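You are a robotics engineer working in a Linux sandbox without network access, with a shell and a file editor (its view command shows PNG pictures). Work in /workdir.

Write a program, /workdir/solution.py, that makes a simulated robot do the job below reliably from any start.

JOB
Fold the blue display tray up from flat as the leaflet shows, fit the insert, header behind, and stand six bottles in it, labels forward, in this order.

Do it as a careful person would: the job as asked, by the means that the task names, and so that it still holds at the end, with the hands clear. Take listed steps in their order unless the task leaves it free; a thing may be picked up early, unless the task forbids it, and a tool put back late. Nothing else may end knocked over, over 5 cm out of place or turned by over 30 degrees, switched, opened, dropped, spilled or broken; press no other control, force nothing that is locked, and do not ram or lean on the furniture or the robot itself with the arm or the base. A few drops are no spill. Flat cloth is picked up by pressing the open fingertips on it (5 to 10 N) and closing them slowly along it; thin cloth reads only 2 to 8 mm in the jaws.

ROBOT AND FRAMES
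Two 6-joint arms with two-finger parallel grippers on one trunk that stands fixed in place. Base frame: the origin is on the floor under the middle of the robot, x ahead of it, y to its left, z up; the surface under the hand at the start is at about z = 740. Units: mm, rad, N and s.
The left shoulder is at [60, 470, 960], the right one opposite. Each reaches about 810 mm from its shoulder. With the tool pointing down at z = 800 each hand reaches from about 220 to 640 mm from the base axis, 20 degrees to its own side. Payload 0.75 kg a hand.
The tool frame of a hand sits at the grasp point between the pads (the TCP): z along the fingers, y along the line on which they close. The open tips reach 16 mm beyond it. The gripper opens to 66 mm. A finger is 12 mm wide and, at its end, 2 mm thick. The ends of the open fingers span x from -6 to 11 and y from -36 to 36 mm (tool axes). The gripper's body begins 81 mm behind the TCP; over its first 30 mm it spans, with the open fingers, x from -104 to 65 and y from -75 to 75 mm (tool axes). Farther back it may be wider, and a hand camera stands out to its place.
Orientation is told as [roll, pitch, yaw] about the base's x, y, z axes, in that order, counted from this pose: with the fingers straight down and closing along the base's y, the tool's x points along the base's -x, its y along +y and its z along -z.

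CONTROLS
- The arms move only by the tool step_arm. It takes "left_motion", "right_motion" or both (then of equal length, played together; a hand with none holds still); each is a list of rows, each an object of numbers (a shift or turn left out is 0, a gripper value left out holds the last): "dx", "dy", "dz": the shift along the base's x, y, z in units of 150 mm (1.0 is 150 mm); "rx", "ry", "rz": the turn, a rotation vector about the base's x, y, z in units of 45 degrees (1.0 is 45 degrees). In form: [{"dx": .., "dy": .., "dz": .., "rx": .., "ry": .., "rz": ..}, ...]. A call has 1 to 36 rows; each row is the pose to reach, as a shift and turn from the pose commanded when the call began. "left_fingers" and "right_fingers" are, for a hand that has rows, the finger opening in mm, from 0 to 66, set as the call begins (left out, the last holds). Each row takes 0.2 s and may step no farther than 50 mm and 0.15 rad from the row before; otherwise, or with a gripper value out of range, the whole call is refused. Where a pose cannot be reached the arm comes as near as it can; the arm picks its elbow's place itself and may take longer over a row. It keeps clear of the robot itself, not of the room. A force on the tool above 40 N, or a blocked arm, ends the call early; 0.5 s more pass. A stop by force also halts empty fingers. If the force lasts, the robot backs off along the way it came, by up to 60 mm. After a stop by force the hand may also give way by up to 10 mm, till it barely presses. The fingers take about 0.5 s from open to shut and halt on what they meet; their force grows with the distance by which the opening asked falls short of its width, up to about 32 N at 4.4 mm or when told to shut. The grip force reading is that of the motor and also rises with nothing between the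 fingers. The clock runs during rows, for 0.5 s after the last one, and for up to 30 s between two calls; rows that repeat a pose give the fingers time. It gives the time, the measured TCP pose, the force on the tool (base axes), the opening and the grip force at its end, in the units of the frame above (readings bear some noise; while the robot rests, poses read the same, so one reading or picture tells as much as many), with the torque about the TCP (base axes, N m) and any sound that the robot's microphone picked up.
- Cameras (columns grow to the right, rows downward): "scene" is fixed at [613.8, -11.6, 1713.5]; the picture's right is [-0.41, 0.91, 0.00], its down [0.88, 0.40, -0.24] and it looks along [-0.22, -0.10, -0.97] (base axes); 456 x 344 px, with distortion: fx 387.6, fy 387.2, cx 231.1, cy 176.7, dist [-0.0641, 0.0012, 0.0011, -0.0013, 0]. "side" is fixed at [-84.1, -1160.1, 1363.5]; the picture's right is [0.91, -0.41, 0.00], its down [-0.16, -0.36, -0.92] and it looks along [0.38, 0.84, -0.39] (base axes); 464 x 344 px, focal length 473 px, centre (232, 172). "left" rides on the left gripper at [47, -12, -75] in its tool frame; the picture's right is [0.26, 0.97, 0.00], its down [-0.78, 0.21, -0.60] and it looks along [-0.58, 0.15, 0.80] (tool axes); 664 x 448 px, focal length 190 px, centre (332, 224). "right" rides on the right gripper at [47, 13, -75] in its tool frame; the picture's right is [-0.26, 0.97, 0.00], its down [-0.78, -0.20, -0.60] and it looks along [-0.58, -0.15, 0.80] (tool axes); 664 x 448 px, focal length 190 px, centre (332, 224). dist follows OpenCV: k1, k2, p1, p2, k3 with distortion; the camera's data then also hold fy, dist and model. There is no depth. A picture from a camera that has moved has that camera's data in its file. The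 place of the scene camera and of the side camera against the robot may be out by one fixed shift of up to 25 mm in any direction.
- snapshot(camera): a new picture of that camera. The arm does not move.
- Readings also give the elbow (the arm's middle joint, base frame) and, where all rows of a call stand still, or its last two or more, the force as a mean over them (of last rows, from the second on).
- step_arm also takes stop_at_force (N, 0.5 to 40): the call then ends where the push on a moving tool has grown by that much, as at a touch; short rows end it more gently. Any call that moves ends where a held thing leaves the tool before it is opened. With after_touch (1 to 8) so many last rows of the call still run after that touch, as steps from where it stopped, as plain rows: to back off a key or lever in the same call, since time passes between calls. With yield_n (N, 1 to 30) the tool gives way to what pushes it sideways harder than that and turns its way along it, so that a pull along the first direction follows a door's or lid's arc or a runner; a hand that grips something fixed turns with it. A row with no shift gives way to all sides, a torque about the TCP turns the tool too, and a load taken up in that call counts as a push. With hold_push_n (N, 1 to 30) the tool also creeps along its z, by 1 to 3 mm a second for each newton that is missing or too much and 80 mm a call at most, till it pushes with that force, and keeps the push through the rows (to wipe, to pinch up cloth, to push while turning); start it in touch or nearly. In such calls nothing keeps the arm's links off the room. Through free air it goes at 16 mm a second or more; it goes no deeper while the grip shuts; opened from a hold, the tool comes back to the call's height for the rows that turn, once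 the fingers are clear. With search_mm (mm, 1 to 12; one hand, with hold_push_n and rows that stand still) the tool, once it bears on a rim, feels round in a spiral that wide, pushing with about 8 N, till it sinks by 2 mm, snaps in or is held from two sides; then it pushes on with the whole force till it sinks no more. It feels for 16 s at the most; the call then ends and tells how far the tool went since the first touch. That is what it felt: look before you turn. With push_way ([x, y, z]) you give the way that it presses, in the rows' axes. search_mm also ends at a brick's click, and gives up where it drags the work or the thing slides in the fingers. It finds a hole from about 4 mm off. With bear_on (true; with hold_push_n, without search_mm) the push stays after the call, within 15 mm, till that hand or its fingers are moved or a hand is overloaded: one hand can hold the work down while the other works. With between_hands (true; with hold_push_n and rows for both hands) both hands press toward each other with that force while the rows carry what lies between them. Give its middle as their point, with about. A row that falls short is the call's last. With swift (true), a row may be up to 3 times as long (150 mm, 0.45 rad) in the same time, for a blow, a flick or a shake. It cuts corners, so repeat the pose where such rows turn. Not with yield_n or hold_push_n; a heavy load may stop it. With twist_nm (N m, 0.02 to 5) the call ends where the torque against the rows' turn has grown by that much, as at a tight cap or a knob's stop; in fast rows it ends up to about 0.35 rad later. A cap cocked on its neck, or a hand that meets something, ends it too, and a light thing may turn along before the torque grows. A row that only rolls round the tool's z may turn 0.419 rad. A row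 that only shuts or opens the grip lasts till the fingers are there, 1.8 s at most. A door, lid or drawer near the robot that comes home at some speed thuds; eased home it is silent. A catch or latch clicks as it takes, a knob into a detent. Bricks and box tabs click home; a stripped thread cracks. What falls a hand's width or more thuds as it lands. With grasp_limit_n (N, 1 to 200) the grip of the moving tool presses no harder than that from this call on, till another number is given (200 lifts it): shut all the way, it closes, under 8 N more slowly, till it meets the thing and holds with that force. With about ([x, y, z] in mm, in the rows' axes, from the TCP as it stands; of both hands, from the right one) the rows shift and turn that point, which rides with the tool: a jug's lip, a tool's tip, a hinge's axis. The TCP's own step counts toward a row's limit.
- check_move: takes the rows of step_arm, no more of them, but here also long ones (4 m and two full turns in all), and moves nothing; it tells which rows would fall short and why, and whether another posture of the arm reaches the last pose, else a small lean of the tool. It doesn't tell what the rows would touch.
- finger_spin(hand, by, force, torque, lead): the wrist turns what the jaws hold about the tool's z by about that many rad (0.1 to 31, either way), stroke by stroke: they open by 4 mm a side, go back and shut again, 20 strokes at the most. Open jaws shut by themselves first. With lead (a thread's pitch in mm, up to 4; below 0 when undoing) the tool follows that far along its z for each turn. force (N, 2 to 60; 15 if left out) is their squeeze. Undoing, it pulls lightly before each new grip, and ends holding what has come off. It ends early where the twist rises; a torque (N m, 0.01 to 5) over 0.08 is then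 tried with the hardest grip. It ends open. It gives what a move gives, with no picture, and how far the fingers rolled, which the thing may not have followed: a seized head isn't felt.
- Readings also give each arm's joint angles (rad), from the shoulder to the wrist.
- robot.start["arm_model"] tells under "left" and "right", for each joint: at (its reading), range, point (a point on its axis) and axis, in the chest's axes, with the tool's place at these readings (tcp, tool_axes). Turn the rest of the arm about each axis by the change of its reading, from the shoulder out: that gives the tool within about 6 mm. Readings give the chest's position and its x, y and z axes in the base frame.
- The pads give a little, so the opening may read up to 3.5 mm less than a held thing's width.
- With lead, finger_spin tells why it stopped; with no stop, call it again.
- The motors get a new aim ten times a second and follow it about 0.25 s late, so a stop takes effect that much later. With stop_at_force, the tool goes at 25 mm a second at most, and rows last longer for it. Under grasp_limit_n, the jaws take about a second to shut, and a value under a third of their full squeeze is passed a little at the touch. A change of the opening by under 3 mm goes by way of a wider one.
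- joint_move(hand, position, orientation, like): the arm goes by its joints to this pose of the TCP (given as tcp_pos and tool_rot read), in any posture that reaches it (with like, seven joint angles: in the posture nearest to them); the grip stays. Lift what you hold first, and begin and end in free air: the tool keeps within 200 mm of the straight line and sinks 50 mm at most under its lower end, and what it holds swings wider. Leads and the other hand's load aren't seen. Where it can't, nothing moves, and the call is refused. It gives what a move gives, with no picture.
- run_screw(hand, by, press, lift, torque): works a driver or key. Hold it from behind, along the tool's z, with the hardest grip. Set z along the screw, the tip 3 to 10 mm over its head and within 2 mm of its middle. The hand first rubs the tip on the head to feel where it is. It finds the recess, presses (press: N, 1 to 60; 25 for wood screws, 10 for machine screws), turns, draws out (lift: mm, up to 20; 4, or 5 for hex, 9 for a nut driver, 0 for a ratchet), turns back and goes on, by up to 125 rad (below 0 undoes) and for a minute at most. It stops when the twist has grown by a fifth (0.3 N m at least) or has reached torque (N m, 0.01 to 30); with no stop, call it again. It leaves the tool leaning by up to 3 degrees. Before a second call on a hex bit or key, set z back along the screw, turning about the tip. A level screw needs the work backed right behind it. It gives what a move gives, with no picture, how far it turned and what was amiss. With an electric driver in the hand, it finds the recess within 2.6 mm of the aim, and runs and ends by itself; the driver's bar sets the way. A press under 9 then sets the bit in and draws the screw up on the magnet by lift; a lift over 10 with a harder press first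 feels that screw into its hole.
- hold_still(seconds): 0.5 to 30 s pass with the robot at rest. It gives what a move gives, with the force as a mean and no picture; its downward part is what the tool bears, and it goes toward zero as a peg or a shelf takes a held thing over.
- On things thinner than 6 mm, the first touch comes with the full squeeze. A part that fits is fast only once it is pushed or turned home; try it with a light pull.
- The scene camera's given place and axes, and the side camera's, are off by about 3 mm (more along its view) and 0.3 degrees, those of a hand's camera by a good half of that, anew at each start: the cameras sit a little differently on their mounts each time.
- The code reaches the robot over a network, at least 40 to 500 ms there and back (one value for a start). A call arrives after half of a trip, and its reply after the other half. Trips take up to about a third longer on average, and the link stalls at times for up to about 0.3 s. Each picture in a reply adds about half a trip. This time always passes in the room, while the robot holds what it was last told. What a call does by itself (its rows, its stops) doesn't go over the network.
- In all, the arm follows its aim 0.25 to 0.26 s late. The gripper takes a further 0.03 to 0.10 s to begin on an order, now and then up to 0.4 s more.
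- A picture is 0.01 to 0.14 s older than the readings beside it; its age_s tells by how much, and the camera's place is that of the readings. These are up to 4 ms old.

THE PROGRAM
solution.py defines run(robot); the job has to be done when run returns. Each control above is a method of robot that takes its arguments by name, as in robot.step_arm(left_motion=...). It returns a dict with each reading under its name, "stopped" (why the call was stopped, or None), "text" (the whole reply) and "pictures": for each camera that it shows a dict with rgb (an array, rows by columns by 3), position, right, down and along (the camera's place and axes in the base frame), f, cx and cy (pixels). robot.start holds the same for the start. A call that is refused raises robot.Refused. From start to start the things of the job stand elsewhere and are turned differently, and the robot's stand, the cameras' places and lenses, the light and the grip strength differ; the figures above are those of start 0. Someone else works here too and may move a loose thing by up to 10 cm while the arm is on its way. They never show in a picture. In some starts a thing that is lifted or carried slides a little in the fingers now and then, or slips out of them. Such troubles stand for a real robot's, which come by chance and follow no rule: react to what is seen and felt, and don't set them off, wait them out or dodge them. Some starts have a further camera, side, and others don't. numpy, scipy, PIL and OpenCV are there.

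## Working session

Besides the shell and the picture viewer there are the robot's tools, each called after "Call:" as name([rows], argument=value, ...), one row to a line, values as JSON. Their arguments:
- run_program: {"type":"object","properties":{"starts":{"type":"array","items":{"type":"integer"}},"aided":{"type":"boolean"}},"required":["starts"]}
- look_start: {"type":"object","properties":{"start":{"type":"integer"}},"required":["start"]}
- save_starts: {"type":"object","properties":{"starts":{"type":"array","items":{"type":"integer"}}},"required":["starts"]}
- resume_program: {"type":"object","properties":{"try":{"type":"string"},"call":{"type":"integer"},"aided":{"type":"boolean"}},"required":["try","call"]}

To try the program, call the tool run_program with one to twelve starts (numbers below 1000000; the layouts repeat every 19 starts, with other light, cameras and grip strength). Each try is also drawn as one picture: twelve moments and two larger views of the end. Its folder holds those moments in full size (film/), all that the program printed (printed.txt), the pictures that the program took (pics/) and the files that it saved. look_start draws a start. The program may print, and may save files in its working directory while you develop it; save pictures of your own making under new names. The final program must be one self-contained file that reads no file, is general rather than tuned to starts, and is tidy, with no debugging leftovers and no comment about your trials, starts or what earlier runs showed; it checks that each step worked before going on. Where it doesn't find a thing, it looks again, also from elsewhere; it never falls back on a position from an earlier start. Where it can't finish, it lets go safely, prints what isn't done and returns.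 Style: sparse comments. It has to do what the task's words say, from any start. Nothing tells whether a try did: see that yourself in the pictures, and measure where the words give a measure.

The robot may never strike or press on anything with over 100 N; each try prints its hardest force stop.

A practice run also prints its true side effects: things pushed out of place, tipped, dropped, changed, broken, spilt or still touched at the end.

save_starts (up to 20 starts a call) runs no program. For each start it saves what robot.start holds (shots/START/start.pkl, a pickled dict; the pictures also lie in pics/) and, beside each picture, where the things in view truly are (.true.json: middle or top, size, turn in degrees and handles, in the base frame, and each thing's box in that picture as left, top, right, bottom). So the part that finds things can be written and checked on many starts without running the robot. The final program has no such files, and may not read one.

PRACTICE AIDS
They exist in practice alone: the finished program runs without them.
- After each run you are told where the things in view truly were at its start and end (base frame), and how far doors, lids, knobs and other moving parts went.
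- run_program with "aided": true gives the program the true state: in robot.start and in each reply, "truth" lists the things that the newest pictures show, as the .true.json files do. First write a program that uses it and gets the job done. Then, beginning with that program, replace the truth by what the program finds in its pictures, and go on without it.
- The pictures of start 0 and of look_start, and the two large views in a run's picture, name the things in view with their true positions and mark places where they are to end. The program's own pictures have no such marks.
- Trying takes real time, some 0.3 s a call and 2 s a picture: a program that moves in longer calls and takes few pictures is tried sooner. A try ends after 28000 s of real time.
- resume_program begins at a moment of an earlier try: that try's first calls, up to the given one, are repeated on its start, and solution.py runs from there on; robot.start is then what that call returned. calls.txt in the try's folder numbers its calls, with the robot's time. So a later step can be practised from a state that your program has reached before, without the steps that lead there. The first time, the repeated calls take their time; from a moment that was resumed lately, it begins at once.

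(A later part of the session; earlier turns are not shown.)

```bash
cd /workdir; ls; wc -l src/*.py dev/*.py; cat solution.py
```

```text
dev
dry
geo.py
o
pics
runs
sheet
shots
solution.py
src
start0
summ.py
  121 src/a_base.py
  116 src/b_cam.py
  130 src/c_hand.py
  169 src/d2_model.py
   75 src/d_tray.py
   50 src/e_rig.py
  206 src/f_fold.py
   14 dev/an1.py
   12 dev/an10.py
   38 dev/an11.py
   17 dev/an12.py
    5 dev/an13.py
   27 dev/an14.py
   19 dev/an15.py
   12 dev/an16.py
   12 dev/an17.py
   21 dev/an2.py
   24 dev/an3.py
   48 dev/an4.py
   22 dev/an5.py
   31 dev/an6.py
   13 dev/an7.py
   17 dev/an8.py
   25 dev/an9.py
  155 dev/devlib.py
  135 dev/fold1.py
   85 dev/fold2.py
   31 dev/kin.py
   32 dev/lib0.py
   16 dev/t1.py
   15 dev/util.py
   56 dev/vis0.py
 1749 total
exec(open('/workdir/dev/devlib.py').read())
def run(robot): dev_run(robot,main)
def main(robot):
    rig,m=restore(robot,'d');L,R=rig.hands;f=Folder(rig,m['tray'])
    f.overlook(L,x=200);f.pin(L);f.fold_ears(R);f.ease(L)
    f.overlook(L,x=200);f.pin(R);f.fold_ears(L);keep(rig,'e',tray=f.tray)
```

```bash
cd /workdir; cat src/a_base.py src/b_cam.py src/c_hand.py
```

```text
import numpy as np
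import cv2
from scipy.ndimage import map_coordinates
from scipy.optimize import least_squares
from scipy.spatial.transform import Rotation

TABLE = 740.0
CARD = 1.6
UP = np.array([0.0, 0.0, 1.0])
DOWN = np.diag([-1.0, 1.0, -1.0])
rad = np.radians


class Failed(Exception):
    """A step did not work."""


def rx(a):
    c, s = np.cos(a), np.sin(a)
    return np.array([[1, 0, 0], [0, c, -s], [0, s, c]])


def ry(a):
    c, s = np.cos(a), np.sin(a)
    return np.array([[c, 0, s], [0, 1, 0], [-s, 0, c]])


def rz(a):
    c, s = np.cos(a), np.sin(a)
    return np.array([[c, -s, 0], [s, c, 0], [0, 0, 1]])


def expm(v):
    return cv2.Rodrigues(np.array(v, float))[0]


def logm(R):
    return Rotation.from_matrix(R).as_rotvec()


def vec(*v):
    return np.array(v, float)


def unit(v):
    return np.asarray(v, float) / np.linalg.norm(v)


def wrap(a):
    return (a + np.pi) % (2 * np.pi) - np.pi


def jacobian(f, x, steps):
    f0 = f(x)
    return f0, np.array([(f(x + d) - f0) / h for d, h in zip(np.diag(steps), steps)]).T


# ---------------------------------------------------------------- kinematics

SHOULDER = {"left": vec(60, 470, 960), "right": vec(60, -470, 960)}
UPPER, FORE, HAND = vec(60, 0, 300), 300.0, 199.8
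Q_LOW = vec(-3.0, -1.75, 0.33, -2.95, -1.75, -2.95)
Q_HIGH = vec(3.0, 1.19, 3.0, 2.95, 2.12, 2.95)
TIP = vec(4.0, 0.0, 16.0)


def chain(side, q):
    """Elbow, wrist and tool rotation."""
    base = rz(q[0])
    elbow = SHOULDER[side] + base @ ry(q[1]) @ UPPER
    fore = base @ ry(q[1] + q[2])
    return elbow, elbow + fore[:, 2] * FORE, fore @ rz(q[3]) @ ry(q[4]) @ rz(q[5])


def forward(side, q):
    _, wrist, R = chain(side, q)
    return wrist + R[:, 2] * HAND, R


def inverse(side, p, R, near=None):
    w = p - R[:, 2] * HAND - SHOULDER[side]
    upper, bend = np.linalg.norm(UPPER), np.arctan2(UPPER[0], UPPER[2])
    e = np.arccos(np.clip((w @ w - upper ** 2 - FORE ** 2) / (2 * upper * FORE), -1, 1))
    q0 = np.arctan2(w[1], w[0])
    q1 = np.arctan2(np.hypot(w[0], w[1]), w[2]) - np.arctan2(FORE * np.sin(e), upper + FORE * np.cos(e)) - bend
    M = (rz(q0) @ ry(q1 + e + bend)).T @ R
    q = vec(q0, q1, e + bend, np.arctan2(M[1, 2], M[0, 2]), np.arccos(np.clip(M[2, 2], -1, 1)),
            np.arctan2(M[2, 1], -M[2, 0]))
    if near is not None:
        other = vec(*q[:3], wrap(q[3] + np.pi), -q[4], wrap(q[5] + np.pi))
        if np.abs(other - near)[3:5].sum() < np.abs(q - near)[3:5].sum():
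            return other
    return q


def in_range(q, margin=0.0):
    return bool(np.all(q > Q_LOW + margin) and np.all(q < Q_HIGH - margin))


def gravity(side, q):
    """Rough torques of the arm's own weight on shoulder, elbow, roll and pitch joints (N m)."""
    elbow, wrist, R = chain(side, q)
    across, fore = rz(q[0])[:, 1], (wrist - elbow) / FORE
    pitch = (rz(q[0]) @ ry(q[1] + q[2]) @ rz(q[3]))[:, 1]
    hand = wrist + R[:, 2] * 90
    arms = [0.4 * (elbow - SHOULDER[side]) + 0.9 * ((elbow + wrist) / 2 + hand - 2 * SHOULDER[side]),
            0.9 * ((wrist - elbow) / 2 + hand - elbow), 0.9 * (hand - wrist), 0.9 * (hand - wrist)]
    return vec(*[0.00981 * (a[0] * ax[1] - a[1] * ax[0]) for a, ax in zip(arms, (across, across, fore, pitch))])


# joint zeros, sag under the arm's weight, tool offset, base offset
CAL_SD = np.r_[[0.015] * 3, [0.05] * 3, [0.003, 0.004, 0.015, 0.015], [1.5] * 3, [0.02] * 3, [2.5] * 3, [0.004] * 3]


def actual(side, q, cal):
    """Where the tool really is when the joints read q."""
    q = q + cal[:6]
    q[1:5] += cal[6:10] * gravity(side, q)
    p, R = forward(side, q)
    tilt = expm(cal[19:22])
    return SHOULDER[side] + tilt @ (p + R @ cal[10:13] - SHOULDER[side]) + cal[16:19], tilt @ R @ expm(cal[13:16])


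# ---------------------------------------------------------------- cameras

def nominal_mount(side):
    s = 1 if side == "right" else -1
    u, _, v = np.linalg.svd(np.array([[-0.256 * s, 0.9667, 0], [-0.7755, -0.2055 * s, -0.597],
                                      [-0.5771, -0.1528 * s, 0.8023]]).T)
    return vec(47.2, 12.5 * s, -75), u @ v


class View:
    """A picture with its camera's pose."""

    def __init__(self, pic, p=None, R=None):
        self.rgb = np.asarray(pic["rgb"])
        self.f, self.c = vec(pic["f"], pic.get("fy", pic["f"])), vec(pic["cx"] - 0.5, pic["cy"] - 0.5)
        self.dist = pic.get("dist")
        self.p = np.array(pic["position"], float) if p is None else p
        self.R = np.column_stack([pic["right"], pic["down"], pic["along"]]) if R is None else R
        self.soft = cv2.GaussianBlur(self.rgb.astype(np.float32), (0, 0), 0.6)
        self.h, self.w = self.rgb.shape[:2]
        self.free = np.ones((self.h, self.w), np.float32)

    def project(self, X, p=None, R=None):
        Y = (X - (self.p if p is None else p)) @ (self.R if R is None else R)
        u = Y[..., :2] / np.maximum(Y[..., 2:], 1e-3)
        if self.dist is not None:
            r = np.minimum((u * u).sum(-1, keepdims=True), 2.0)
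            u = u * (1 + r * (self.dist[0] + r * self.dist[1]))
        return u * self.f + self.c

    def rays(self, u):
        v = d = (np.asarray(u, float) - self.c) / self.f
        if self.dist is not None:
            for _ in range(4):
                r = (v * v).sum(-1, keepdims=True)
                v = d / (1 + r * (self.dist[0] + r * self.dist[1]))
        return np.concatenate([v, np.ones_like(v[..., :1])], -1) @ self.R.T

    def on_plane(self, u, z):
        d = self.rays(u)
        return self.p + d * (z - self.p[2]) / np.minimum(d[..., 2:], -1e-6)

    def sample(self, image, u, order=1):
        u = np.clip(u, -10, 5000)
        if image.ndim == 3:
            return np.stack([self.sample(image[..., k], u, order) for k in range(image.shape[2])], -1)
        return map_coordinates(image, [u[..., 1], u[..., 0]], order=order, cval=0)

    def blueness(self):
        return (self.soft[..., 2] - self.soft[..., 0]) / (self.soft[..., 2] + self.soft[..., 0] + 20)


def peak(score, strength):
    """Sub-sample place of each row's best score."""
    k = np.clip(score.argmax(1), 1, score.shape[1] - 2)
    i = np.arange(len(k))
    a, b, c = strength[i, k - 1], strength[i, k], strength[i, k + 1]
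    return k + np.clip(0.5 * (a - c) / np.minimum(a - 2 * b + c, -1e-3), -1, 1)


def robust_fit(residual, x, steps, prior_sd, scale, sd=1.0, rounds=4):
    """Gauss-Newton with Cauchy weights and a prior at zero; gives x, residuals, information."""
    for _ in range(rounds):
        r, J = jacobian(residual, x, steps)
        w = 1 / (1 + (r / scale) ** 2) / sd ** 2
        info = J.T @ (J * w[:, None])
        x = x - np.linalg.solve(info + np.diag(prior_sd ** -2.0), J.T @ (w * r) + x / prior_sd ** 2)
    return x, residual(x), info


def fit_mount(pic, side, width):
    """The camera's place on its hand, from the outline of the fingers in its picture."""
    p0, R0 = nominal_mount(side)
    view = View(pic, p0, R0)
    corners = np.array([[9.2, 0, 16.15], [-1.05, 0, 16.15], [-25.2, 6.3, -55], [21, 25, -42]])
    kind = np.repeat([0, 1, 2], [4, 20, 14])
    part = np.r_[np.linspace(0.25, 0.75, 4), np.linspace(0.05, 0.75, 20), np.linspace(0.04, 0.6, 14)]
    a, b = corners[[0, 1, 0]][kind], corners[[1, 2, 3]][kind]
    X, T = a + (b - a) * part[:, None] + [0, width / 2, 0], (b - a) * 0.01
    X, T = np.vstack([X, X * [1, -1, 1]]), np.vstack([T, T * [1, -1, 1]])
    outward = np.r_[np.where(kind == 2, 1, -1), np.where(kind == 2, -1, 1)]
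    x = np.zeros(6)

    def seen(x, X):
        return view.project(X, p0 + x[:3], expm(x[3:]) @ R0)

    for reach in (12, 7, 3, 2):
        u = seen(x, X)
        t = seen(x, X + T) - u
        n = np.c_[t[:, 1], -t[:, 0]] * (outward / np.linalg.norm(t, axis=1))[:, None]
        s = np.arange(-reach - 3, reach + 3.1, 0.25)
        v = view.sample(view.soft[..., 2], u[:, None] + n[:, None] * s[:, None])
        rise = v[:, 14:-10] - v[:, 10:-14]
        score = rise * (v[:, :-24] < 0.62 * v[:, 24:])
        ok = score.max(1) > 8
        goal = u + n * (0.25 * peak(score, rise) - reach)[:, None]
        x, _, _ = robust_fit(lambda x: ((seen(x, X) - goal) * n).sum(1)[ok], x, [0.01] * 3 + [1e-5] * 3,
                             vec(2, 2, 2.5, 0.003, 0.003, 0.003), reach / 4, 0.6)
    return p0 + x[:3], expm(x[3:]) @ R0


def finger_mask(view, mount, width):
    """1 where the hand's own fingers do not cover the picture."""
    free = np.ones((view.h, view.w), np.uint8)
    tip = [[9.2, 0, 16.2], [-1.1, 0, 16.2]]
    bars = (tip + [[-25.5, 6.3, -55], [-25.5, 27, -55], [-17, 6, -55], [0, 0, 0]],
            tip + [[21, 25, -42], [22, 4, -42], [15, 4, -45], [0, 0, 0]],
            [[x, y, z] for y in (4.5, 26) for x, z in ((21, -41), (26.5, -46), (28, -53), (25, -64), (14, -48), (14, -64))],
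            [[x, y, z] for y in (5, 26) for x, z in ((-26, -54), (25, -59), (25, -80), (-5, -80), (-26, -66))])
    for bar in bars:
        for s in (1, -1):
            u = view.project((np.array(bar) + [0, width / 2, 0]) * [1, s, 1], *mount)
            cv2.fillConvexPoly(free, cv2.convexHull(np.clip(u, -3000, 3000).astype(np.int32)), 0)
    return cv2.erode(free, np.ones((5, 5), np.uint8)).astype(np.float32)


# ---------------------------------------------------------------- hands

PLAY = vec(3.6, 11.3, 7.6, 2, 1.5, 4) * 1e-3
SAG = vec(2.4, 2.5, 14, 7) * 1e-3
GIVE = vec(4, 4, 4, 8, 4, 8) * 1e-3


def pieces(a, b, step, turn):
    return int(np.ceil(max(1, np.linalg.norm(b[0] - a[0]) / step, np.linalg.norm(logm(b[1] @ a[1].T)) / turn)))


def between(a, b, n):
    spin = logm(b[1] @ a[1].T)
    return [(a[0] + (b[0] - a[0]) * k / n, expm(spin * k / n) @ a[1]) for k in range(1, n + 1)]


class Hand:
    """One arm. Poses are true poses; friction and sag in the joints are made up for."""

    def __init__(self, robot, side):
        self.robot, self.side = robot, side
        self.sign = 1 if side == "right" else -1
        self.cal = np.zeros(len(CAL_SD))
        self.q = None
        self.read(robot.start)
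        p, R = forward(side, self.q - np.r_[0, SAG * gravity(side, self.q), 0])
        self.command, self.goal = (p, DOWN if np.linalg.norm(logm(R @ DOWN.T)) < 0.04 else R), self.q.copy()
        self.shift, self.way = np.zeros(3), np.zeros(6)
        self.push, self.contact, self.loading = np.zeros(3), TIP, False
        self.mount = fit_mount(robot.start["pictures"][side], side, self.width)

    def read(self, reply):
        side = self.side
        joints = np.array(reply[side + "_joint angles"])[[0, 1, 3, 4, 5, 6]] * [self.sign, 1, 1, self.sign, 1, self.sign]
        R = Rotation.from_euler("xyz", reply[side + "_tool_rot"]).as_matrix() @ DOWN
        self.q = inverse(side, np.array(reply[side + "_tcp_pos"]), R, joints)
        self.width, self.grip = reply[side + "_width"], reply[side + "_finger_force"]
        self.force = np.array(reply[side + "_ft_force"])

    def pose(self):
        return actual(self.side, self.q, self.cal)

    def aim(self):
        return actual(self.side, self.goal, self.cal)

    def point(self, offset=TIP):
        p, R = self.pose()
        return p + R @ offset

    def joints(self, p, R, near=None):
        """The joint readings at which the tool is truly at this pose."""
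        q = inverse(self.side, p, R, near)
        for _ in range(4):
            (pr, Rr), (pa, Ra) = forward(self.side, q), actual(self.side, q, self.cal)
            q = inverse(self.side, pr + p - pa, R @ Ra.T @ Rr, q)
        return q

    def reaches(self, p, R, margin=0.05):
        return in_range(self.joints(p, R), margin)

    def plan(self, poses, step=30.0, turn=0.12):
        """Joint goals along straight lines through the poses."""
        last, goals = self.aim(), [self.goal]
        for pose in poses:
            for p, R in between(last, pose, pieces(last, pose, step, turn)):
                goals.append(self.joints(p, R, goals[-1]))
                if not in_range(goals[-1], -0.03):
                    raise Failed(f"the {self.side} arm cannot reach {np.round(p)}, {np.round(goals[-1], 2).tolist()}")
            last = pose
        return goals[1:]

    def swing(self, p, R):
        """Poses along a straight line on which the wrist turns the way round that its joints allow."""
        p0, turn = self.aim()[0], self.joints(p, R) - self.goal
        n = int(abs(turn[3:]).max() / 0.8) + 1
        return [(p0 + (p - p0) * k / n, actual(self.side, self.goal + turn * k / n, self.cal)[1]) for k in range(1, n + 1)]

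    def torques(self, q):
        """What the joints must add (N m) for the hand to push with the force wanted."""
        def work(q):
            p, R = forward(self.side, q)
            return (p + R @ self.contact) @ self.push / 1000
        return jacobian(work, q, np.full(6, 1e-5))[1] if self.push.any() else np.zeros(6)

    def bear(self, force=(0, 0, 0), contact=None):
        """From the next move on, this point of the hand pushes with that force."""
        self.push, self.contact = np.array(force, float), self.contact if contact is None else contact
        self.loading = self.push.any()

    def lead(self, q):
        """The command for a joint goal; each joint is led by its sag and by its friction's dead band."""
        torque = self.torques(q)
        if self.loading:
            loaded = np.minimum(abs(torque) / 0.5, 1)
            self.way = self.way * (1 - loaded) + np.sign(torque) * loaded
        else:
            self.way = np.clip(self.way + (q - self.goal) / 0.001, -1, 1)
        self.goal, self.loading = q, False
        led = q + self.way * PLAY + torque * GIVE
        led[1:5] -= SAG * gravity(self.side, q)
        p, R = forward(self.side, np.clip(led, Q_LOW, Q_HIGH))
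        return p + self.shift, R

    def rows(self, commands):
        (p0, R0), self.command = self.command, commands[-1]
        values = [[*(p - p0) / 150, *logm(R @ R0.T) / (np.pi / 4)] for p, R in commands]
        return [dict(zip(("dx", "dy", "dz", "rx", "ry", "rz"), map(float, v))) for v in values]

    def learn(self, focus=TIP):
        """Takes what the hand, at rest in free air, still lacks of its goal as a lasting offset."""
        p, R = self.aim()
        lack = p + R @ focus - self.point(focus)
        if np.linalg.norm(lack) < 25:
            self.shift, self.goal = self.shift + lack, self.joints(p - lack, R, self.goal)

    def resync(self):
        """After a stop the command is the measured pose."""
        self.command, self.goal, self.way = forward(self.side, self.q), self.q.copy(), np.zeros(6)

    def look(self):
        pic = self.robot.snapshot(camera=self.side)["pictures"][self.side]
        view = View(pic, *self.camera(self.q, self.cal))
        view.hand, view.q, view.free = self, self.q.copy(), finger_mask(view, self.mount, self.width)
        return view

    def camera(self, q, cal):
        p, R = actual(self.side, q, cal)
        return p + R @ self.mount[0], R @ self.mount[1]
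```

```bash
cd /workdir; cat src/d2_model.py src/d_tray.py src/e_rig.py
```

```text
# ---------------------------------------------------------------- the tray as a hinged model

WALL, END = 58.45, 90.7
WALL_HEIGHT = 47.55
EAR, TOP, INNER, END_EDGE = 88.6, 138.0, 142.8, 189.1
ENDS = {1: "right", -1: "left"}
SIDES = {1: "back", -1: "front"}


def tray_panels():
    """Each panel's flat outline, which of its edges are cut, and its creases (name, point, axis) down to the floor."""
    panels = [([(END, WALL), (-END, WALL), (-END, -WALL), (END, -WALL)], "0000", (1, 1), [])]
    for s, side in SIDES.items():
        wall = [(side, (0, WALL * s), (s, 0, 0))]
        panels.append(([(89.4, WALL), (89.4, 106), (-89.4, 106), (-89.4, WALL)], "0100", (1, s), wall))
        for e, end in ENDS.items():
            outline = [(EAR, 61.1), (139.5, 61.1), (143.5, 65.2), (143.5, 88.5), (118.3, 102.55), (EAR, 104.5)]
            panels.append((outline, "111110", (e, s), [(f"{end} {side} ear", (EAR * e, 0), (0, -e, 0))] + wall))
    for e, end in ENDS.items():
        outer, top, inner = ((f"{end} {name}", (x * e, 0), (0, -e, 0)) for name, x in (("outer", END), ("top", TOP), ("inner", INNER)))
        panels += [([(END, -59.7), (TOP, -59.7), (TOP, 59.7), (END, 59.7)], "1010", (e, 1), [outer]),
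                   ([(TOP, -57), (INNER, -57), (INNER, 57), (TOP, 57)], "1010", (e, 1), [top, outer]),
                   ([(INNER, -56.7), (END_EDGE, -53.6), (END_EDGE, 53.6), (INNER, 56.7)], "1110", (e, 1), [inner, top, outer])]
        panels += [([(END_EDGE, 21), (191, 21.5), (191, 41.5), (END_EDGE, 42)], "1110", (e, s), [inner, top, outer]) for s in SIDES]
    return [(np.c_[np.array(o) * flip, np.full(len(o), CARD / 2)], cut, creases) for o, cut, flip, creases in panels]


PANELS = tray_panels()
SLOTS = [np.array([(85, 19, CARD), (88.4, 19, CARD), (88.4, 43.6, CARD), (85, 43.6, CARD)]) * (e, s, 1) for e in ENDS for s in SIDES]
CREASES = sorted({c[0] for panel in PANELS for c in panel[2]})


class Frame:
    """A place and heading on the table."""

    def __init__(self, x, y, yaw):
        self.origin, self.yaw, self.R = vec(x, y, TABLE), yaw, rz(yaw)

    def at(self, *point):
        return self.origin + self.R @ vec(*point)

    def local(self, p):
        return (p - self.origin) @ self.R


def frame(state):
    return Frame(state["x"], state["y"], state["yaw"])


def flat_tray(x, y, yaw):
    return dict(x=x, y=y, yaw=yaw, **dict.fromkeys(CREASES, 0.0))


def tray_faces(state, eye):
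    """Polygons in the base frame that face the eye, in drawing order, each with 1 for blue or 0 for bare."""
    place = frame(state)
    eye, faces, edges = place.local(eye), [], []
    for P, cut, creases in PANELS:
        normal = UP
        for name, point, axis in creases:
            R, point = expm(vec(*axis) * state[name]), vec(*point, CARD / 2)
            P, normal = (P - point) @ R.T + point, R @ normal
        half = normal * np.sign((eye - P[0]) @ normal) * CARD / 2
        faces.append((P + half, 1))
        if not creases:
            faces += [(slot, 0) for slot in SLOTS]
        for a, b, is_cut in zip(P, np.roll(P, -1, 0), cut):
            out = a - P.mean(0)
            if is_cut == "1" and (out - (b - a) * (out @ (b - a)) / ((b - a) @ (b - a))) @ (eye - a) > 0:
                edges.append((np.array([a + half, b + half, b - half, a - half]), 0))
    return [(P @ place.R.T + place.origin, value) for P, value in faces + edges]


def draw(view, polygons, scale):
    """Paints convex polygons as the view would see them, at a fraction of its size."""
    fine = 3 * scale
    image = np.zeros((int(view.h * scale) * 3, int(view.w * scale) * 3), np.uint8)
    for P, value in polygons:
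        depth = (P - view.p) @ view.R[:, 2] - 15
        if depth.max() <= 0:
            continue
        if depth.min() < 0:
            kept = []
            for a, b, da, db in zip(P, np.roll(P, -1, 0), depth, np.roll(depth, -1)):
                kept += [a] * int(da >= 0) + [a + (b - a) * da / (da - db + 1e-12)] * int(da * db < 0)
            P = np.array(kept)
        u = (view.project(P) + 0.5) * fine - 0.5
        cv2.fillConvexPoly(image, np.round(u * 16).astype(np.int32), int(255 * value), cv2.LINE_8, 4)
    return cv2.resize(image, None, fx=1 / 3, fy=1 / 3, interpolation=cv2.INTER_AREA).astype(np.float32) / 255


def shrink(image, scale):
    h, w = image.shape[:2]
    k = round(1 / scale)
    return cv2.resize(image[:h // k * k, :w // k * k], (w // k, h // k), interpolation=cv2.INTER_AREA)


def disc(radius):
    return cv2.getStructuringElement(cv2.MORPH_ELLIPSE, (2 * radius + 1, 2 * radius + 1))


def blue_card(view):
    """How much of each pixel is blue card, and whether the pixel tells anything."""
    blue, bright = view.blueness(), view.soft[..., 2]
    solid = cv2.morphologyEx(((blue > 0.24) & (bright > 60) & (view.free > 0)).astype(np.uint8), cv2.MORPH_OPEN, disc(2))
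    count, labels, stats, _ = cv2.connectedComponentsWithStats(cv2.dilate(solid, disc(4)))
    if count < 2:
        raise Failed("no blue card in view")
    sizes = stats[:, 4] * (np.arange(count) > 0)
    near = (sizes > 0.15 * sizes.max())[labels]
    high = np.median(blue[near & (solid > 0)])
    low = np.median(blue[(blue < 0.2) & (bright > 90)])
    share = np.clip(0.5 + (blue - low - 0.42 * (high - low)) / (0.7 * (high - low)), 0, 1)
    dark = (bright < 0.62 * np.median(bright[near & (solid > 0)])) & (share < 0.7)
    dark = cv2.dilate(cv2.morphologyEx(dark.astype(np.uint8), cv2.MORPH_OPEN, disc(2)), disc(3))
    return share * near, view.free * (1 - dark) * (near | (share < 0.5))


class Match:
    """Fits named values of a model so that its drawing agrees with what the views show."""

    def __init__(self, views, shown, faces):
        self.views, self.faces = views, faces
        self.shown = [shown(view) for view in views]
        self.small = {}

    def residual(self, state, scale):
        if scale not in self.small:
            self.small[scale] = [(shrink(a, scale), shrink(b.astype(np.float32), scale) ** 4) for a, b in self.shown]
        return np.concatenate([cv2.GaussianBlur((draw(view, self.faces(state, view.p), scale) - seen) * weight, (0, 0), 0.8).ravel()
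                               for view, (seen, weight) in zip(self.views, self.small[scale])])

    def cost(self, state, scale):
        r = self.residual(state, scale)
        return float(r @ r) / scale ** 2

    def scan(self, state, name, values, scale=0.5):
        return min((dict(state, **{name: v}) for v in values), key=lambda s: self.cost(s, scale))

    def refine(self, state, names, scales=(0.125, 0.25, 0.5, 1), rounds=5):
        units = vec(*[1 if name in ("x", "y", "z") else 0.008 if name == "yaw" else 0.02 for name in names])
        for scale in scales:
            steps = units * 0.3 / scale

            def moved(d):
                return dict(state, **{name: state[name] + v for name, v in zip(names, d * steps)})

            for _ in range(rounds):
                r = self.residual(state, scale)
                J = np.array([self.residual(moved(d), scale) - r for d in np.eye(len(names))])
                used = abs(J).sum(0) > 0
                J = J[:, used]
                d = -np.linalg.solve(J @ J.T + np.eye(len(names)) * 0.05, J @ r[used])
                tries = [(float(r @ r) / scale ** 2, 0)] + [(self.cost(moved(d * k), scale), k) for k in (1, 2.5)]
                if min(tries)[1] == 2.5:
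                    tries.append((self.cost(moved(d * 7), scale), 7))
                d = d * min(tries)[1]
                state = moved(d)
                if abs(d).max() < 0.3:
                    break
        return state

    def misfit(self, state):
        """Area that disagrees, as a share of the model's area in view."""
        area = sum((draw(view, self.faces(state, view.p), 0.5) * shrink(weight.astype(np.float32), 0.5)).sum()
                   for view, (_, weight) in zip(self.views, self.shown))
        return self.cost(state, 0.5) / (4 * area + 1)


# ---------------------------------------------------------------- the flat blank

BLANK_EDGES = [((0, 106), (88, 106)), ((90, 104.4), (118.3, 102.55)), ((118.3, 102.55), (143.5, 88.5)),
               ((143.5, 88.5), (143.5, 65.2)), ((141, 56.7), (189.1, 53.6)), ((189.1, 53.6), (189.1, 43)),
               ((189.1, 20), (189.1, 0))]


def blank_outline(step=4.0):
    points, normals = [], []
    for a, b in np.array(BLANK_EDGES, float):
        t = unit(b - a)
        for s in np.arange(2, np.linalg.norm(b - a) - 1.5, step):
            for flip in ((1, 1), (1, -1), (-1, 1), (-1, -1)):
                points.append([*(a + t * s) * flip, CARD])
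                normals.append([*vec(-t[1], t[0]) * flip, 0])
    return np.array(points), np.array(normals)


def blue_edges(view, X, N, T, reach, p=None, R=None):
    """Where blue card ends near the points X, searching along N: pixels, their normals, which were found."""
    u = view.project(X, p, R)
    t = view.project(X + T * 0.5, p, R) - u
    n = np.c_[t[:, 1], -t[:, 0]] / (np.linalg.norm(t, axis=1)[:, None] + 1e-9)
    n *= np.sign(((view.project(X + N * 0.5, p, R) - u) * n).sum(1))[:, None]
    line = u[:, None] + n[:, None] * np.arange(-reach - 3, reach + 3.1, 0.5)[:, None]
    blue, red, free = (view.sample(i, line) for i in (view.blueness(), view.soft[..., 0], view.free))
    rise = red[:, 7:-5] - red[:, 5:-7]
    score = rise * ((blue[:, :-12] > 0.2) & (blue[:, 12:] < blue[:, :-12] - 0.12) & (red[:, 12:] > 60)
                    & (free[:, :-12] > 0.9) & (free[:, 12:] > 0.9))
    return u + n * (0.5 * peak(score, rise) - reach)[:, None], n, score.max(1) > 6


def sight_blank(view, pose, reaches=(30, 20, 12, 8, 5, 4, 3, 3)):
    """The camera's pose in the frame of the flat blank, with its information matrix and the share of edge found."""
    X, N = blank_outline()
    T, spin = np.cross(N, UP), rz(pose[2])
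    p, R = spin.T @ (view.p - [*pose[:2], TABLE]), spin.T @ view.R
    x = np.zeros(6)
    for reach in reaches:
        pc, Rc = p + x[:3], expm(x[3:]) @ R
        P = X - np.outer(((pc - X) * N).sum(1) > 0, [0, 0, 0.9])
        goal, n, ok = blue_edges(view, P, N, T, reach, pc, Rc)
        ok &= (P - pc) @ Rc[:, 2] > 20
        if ok.sum() < 30:
            return None
        x, r, info = robust_fit(lambda x: ((view.project(P[ok], p + x[:3], expm(x[3:]) @ R) - goal[ok]) * n[ok]).sum(1),
                                x, [0.01] * 3 + [1e-5] * 3, vec(25, 25, 25, 0.12, 0.12, 0.12), reach / 5, 1.0)
    shown = (view.sample(view.free, view.project(X, pc, Rc)) > 0.9) & ((X - pc) @ Rc[:, 2] > 20)
    return p + x[:3], expm(x[3:]) @ R, info, (abs(r) < 1).sum() / max(shown.sum(), 1)


def calibrate(hands, sightings, poses):
    """Fits both arms' errors and the blank's poses to all sightings (view, index of the pose, result)."""
    n = len(CAL_SD)
    floor = np.diag(np.r_[[0.3] * 3, [0.0012] * 3] ** 2)
    weights = [np.linalg.cholesky(np.linalg.inv(np.linalg.inv(s[2] + np.eye(6) * 1e-4) + floor)).T for _, _, s in sightings]

    def residual(x):
        out = [x[:2 * n] / np.tile(CAL_SD, 2), (x[2 * n:] - np.ravel(poses)) / 100]
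        for (view, k, (ps, Rs, _, _)), W in zip(sightings, weights):
            i = hands.index(view.hand)
            p, R = view.hand.camera(view.q, x[i * n:i * n + n])
            pose = x[2 * n + 3 * k:]
            spin = rz(pose[2])
            out.append(W @ np.r_[spin.T @ (p - [*pose[:2], TABLE]) - ps, logm(spin.T @ R @ Rs.T)])
        return np.concatenate(out)

    x = np.r_[hands[0].cal, hands[1].cal, np.ravel(poses)]
    for _ in range(3):
        r, J = jacobian(residual, x, np.full(len(x), 1e-5))
        x = x - np.linalg.lstsq(J, r, rcond=None)[0]
    hands[0].cal, hands[1].cal = x[:n], x[n:2 * n]
    return list(x[2 * n:].reshape(-1, 3)), residual(x)[2 * n + 3 * len(poses):].reshape(-1, 6)


def tool(yaw=0.0, lean=0.0, toward=0.0):
    """Fingers down and closing along yaw + 90 degrees, then leaned so that they point toward that heading."""
    return expm(lean * vec(np.sin(toward), -np.cos(toward), 0)) @ rz(yaw) @ DOWN


class Rig:
    def __init__(self, robot):
        self.robot = robot
        self.left, self.right = self.hands = [Hand(robot, "left"), Hand(robot, "right")]
        self.reply = robot.start

    def play(self, goals, fingers=None, rest=1, **options):
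        """Runs lists of joint goals, given by hand, together."""
        count = max(len(g) for g in goals.values()) + rest
        commands, last = {hand: [] for hand in goals}, {hand: hand.command for hand in goals}
        for k in range(count):
            new = {hand: hand.lead(g[k] if k < len(g) else hand.goal) for hand, g in goals.items()}
            parts = max(pieces(last[hand], new[hand], 48, 0.14) for hand in goals)
            for hand in goals:
                commands[hand] += between(last[hand], new[hand], parts)
            last = new
        for first in range(0, len(commands[hand]), 36):
            args = dict(options)
            for hand in goals:
                args[hand.side + "_motion"] = hand.rows(commands[hand][first:first + 36])
                if fingers and hand in fingers:
                    args[hand.side + "_fingers"] = float(fingers[hand])
            self.reply = self.robot.step_arm(**args)
            for hand in self.hands:
                hand.read(self.reply)
            if self.reply["stopped"]:
                for hand in self.hands:
                    hand.resync()
                break
        return self.reply

    def move(self, hand, *poses, fingers=None, step=30.0, turn=0.11, rest=1, learn=False, **options):
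        self.play({hand: hand.plan(poses, step, turn)}, None if fingers is None else {hand: fingers}, rest, **options)
        if learn and not self.reply["stopped"]:
            hand.learn()

    def place(self, hand, p, R, tolerance=1.0, **options):
        """Goes to a pose in free air and corrects till it is there."""
        self.move(hand, (p, R), learn=True, **options)
        for _ in range(4):
            if np.linalg.norm(hand.point() - p - R @ TIP) < tolerance:
                break
            self.move(hand, (p, R), learn=True, rest=0)
```

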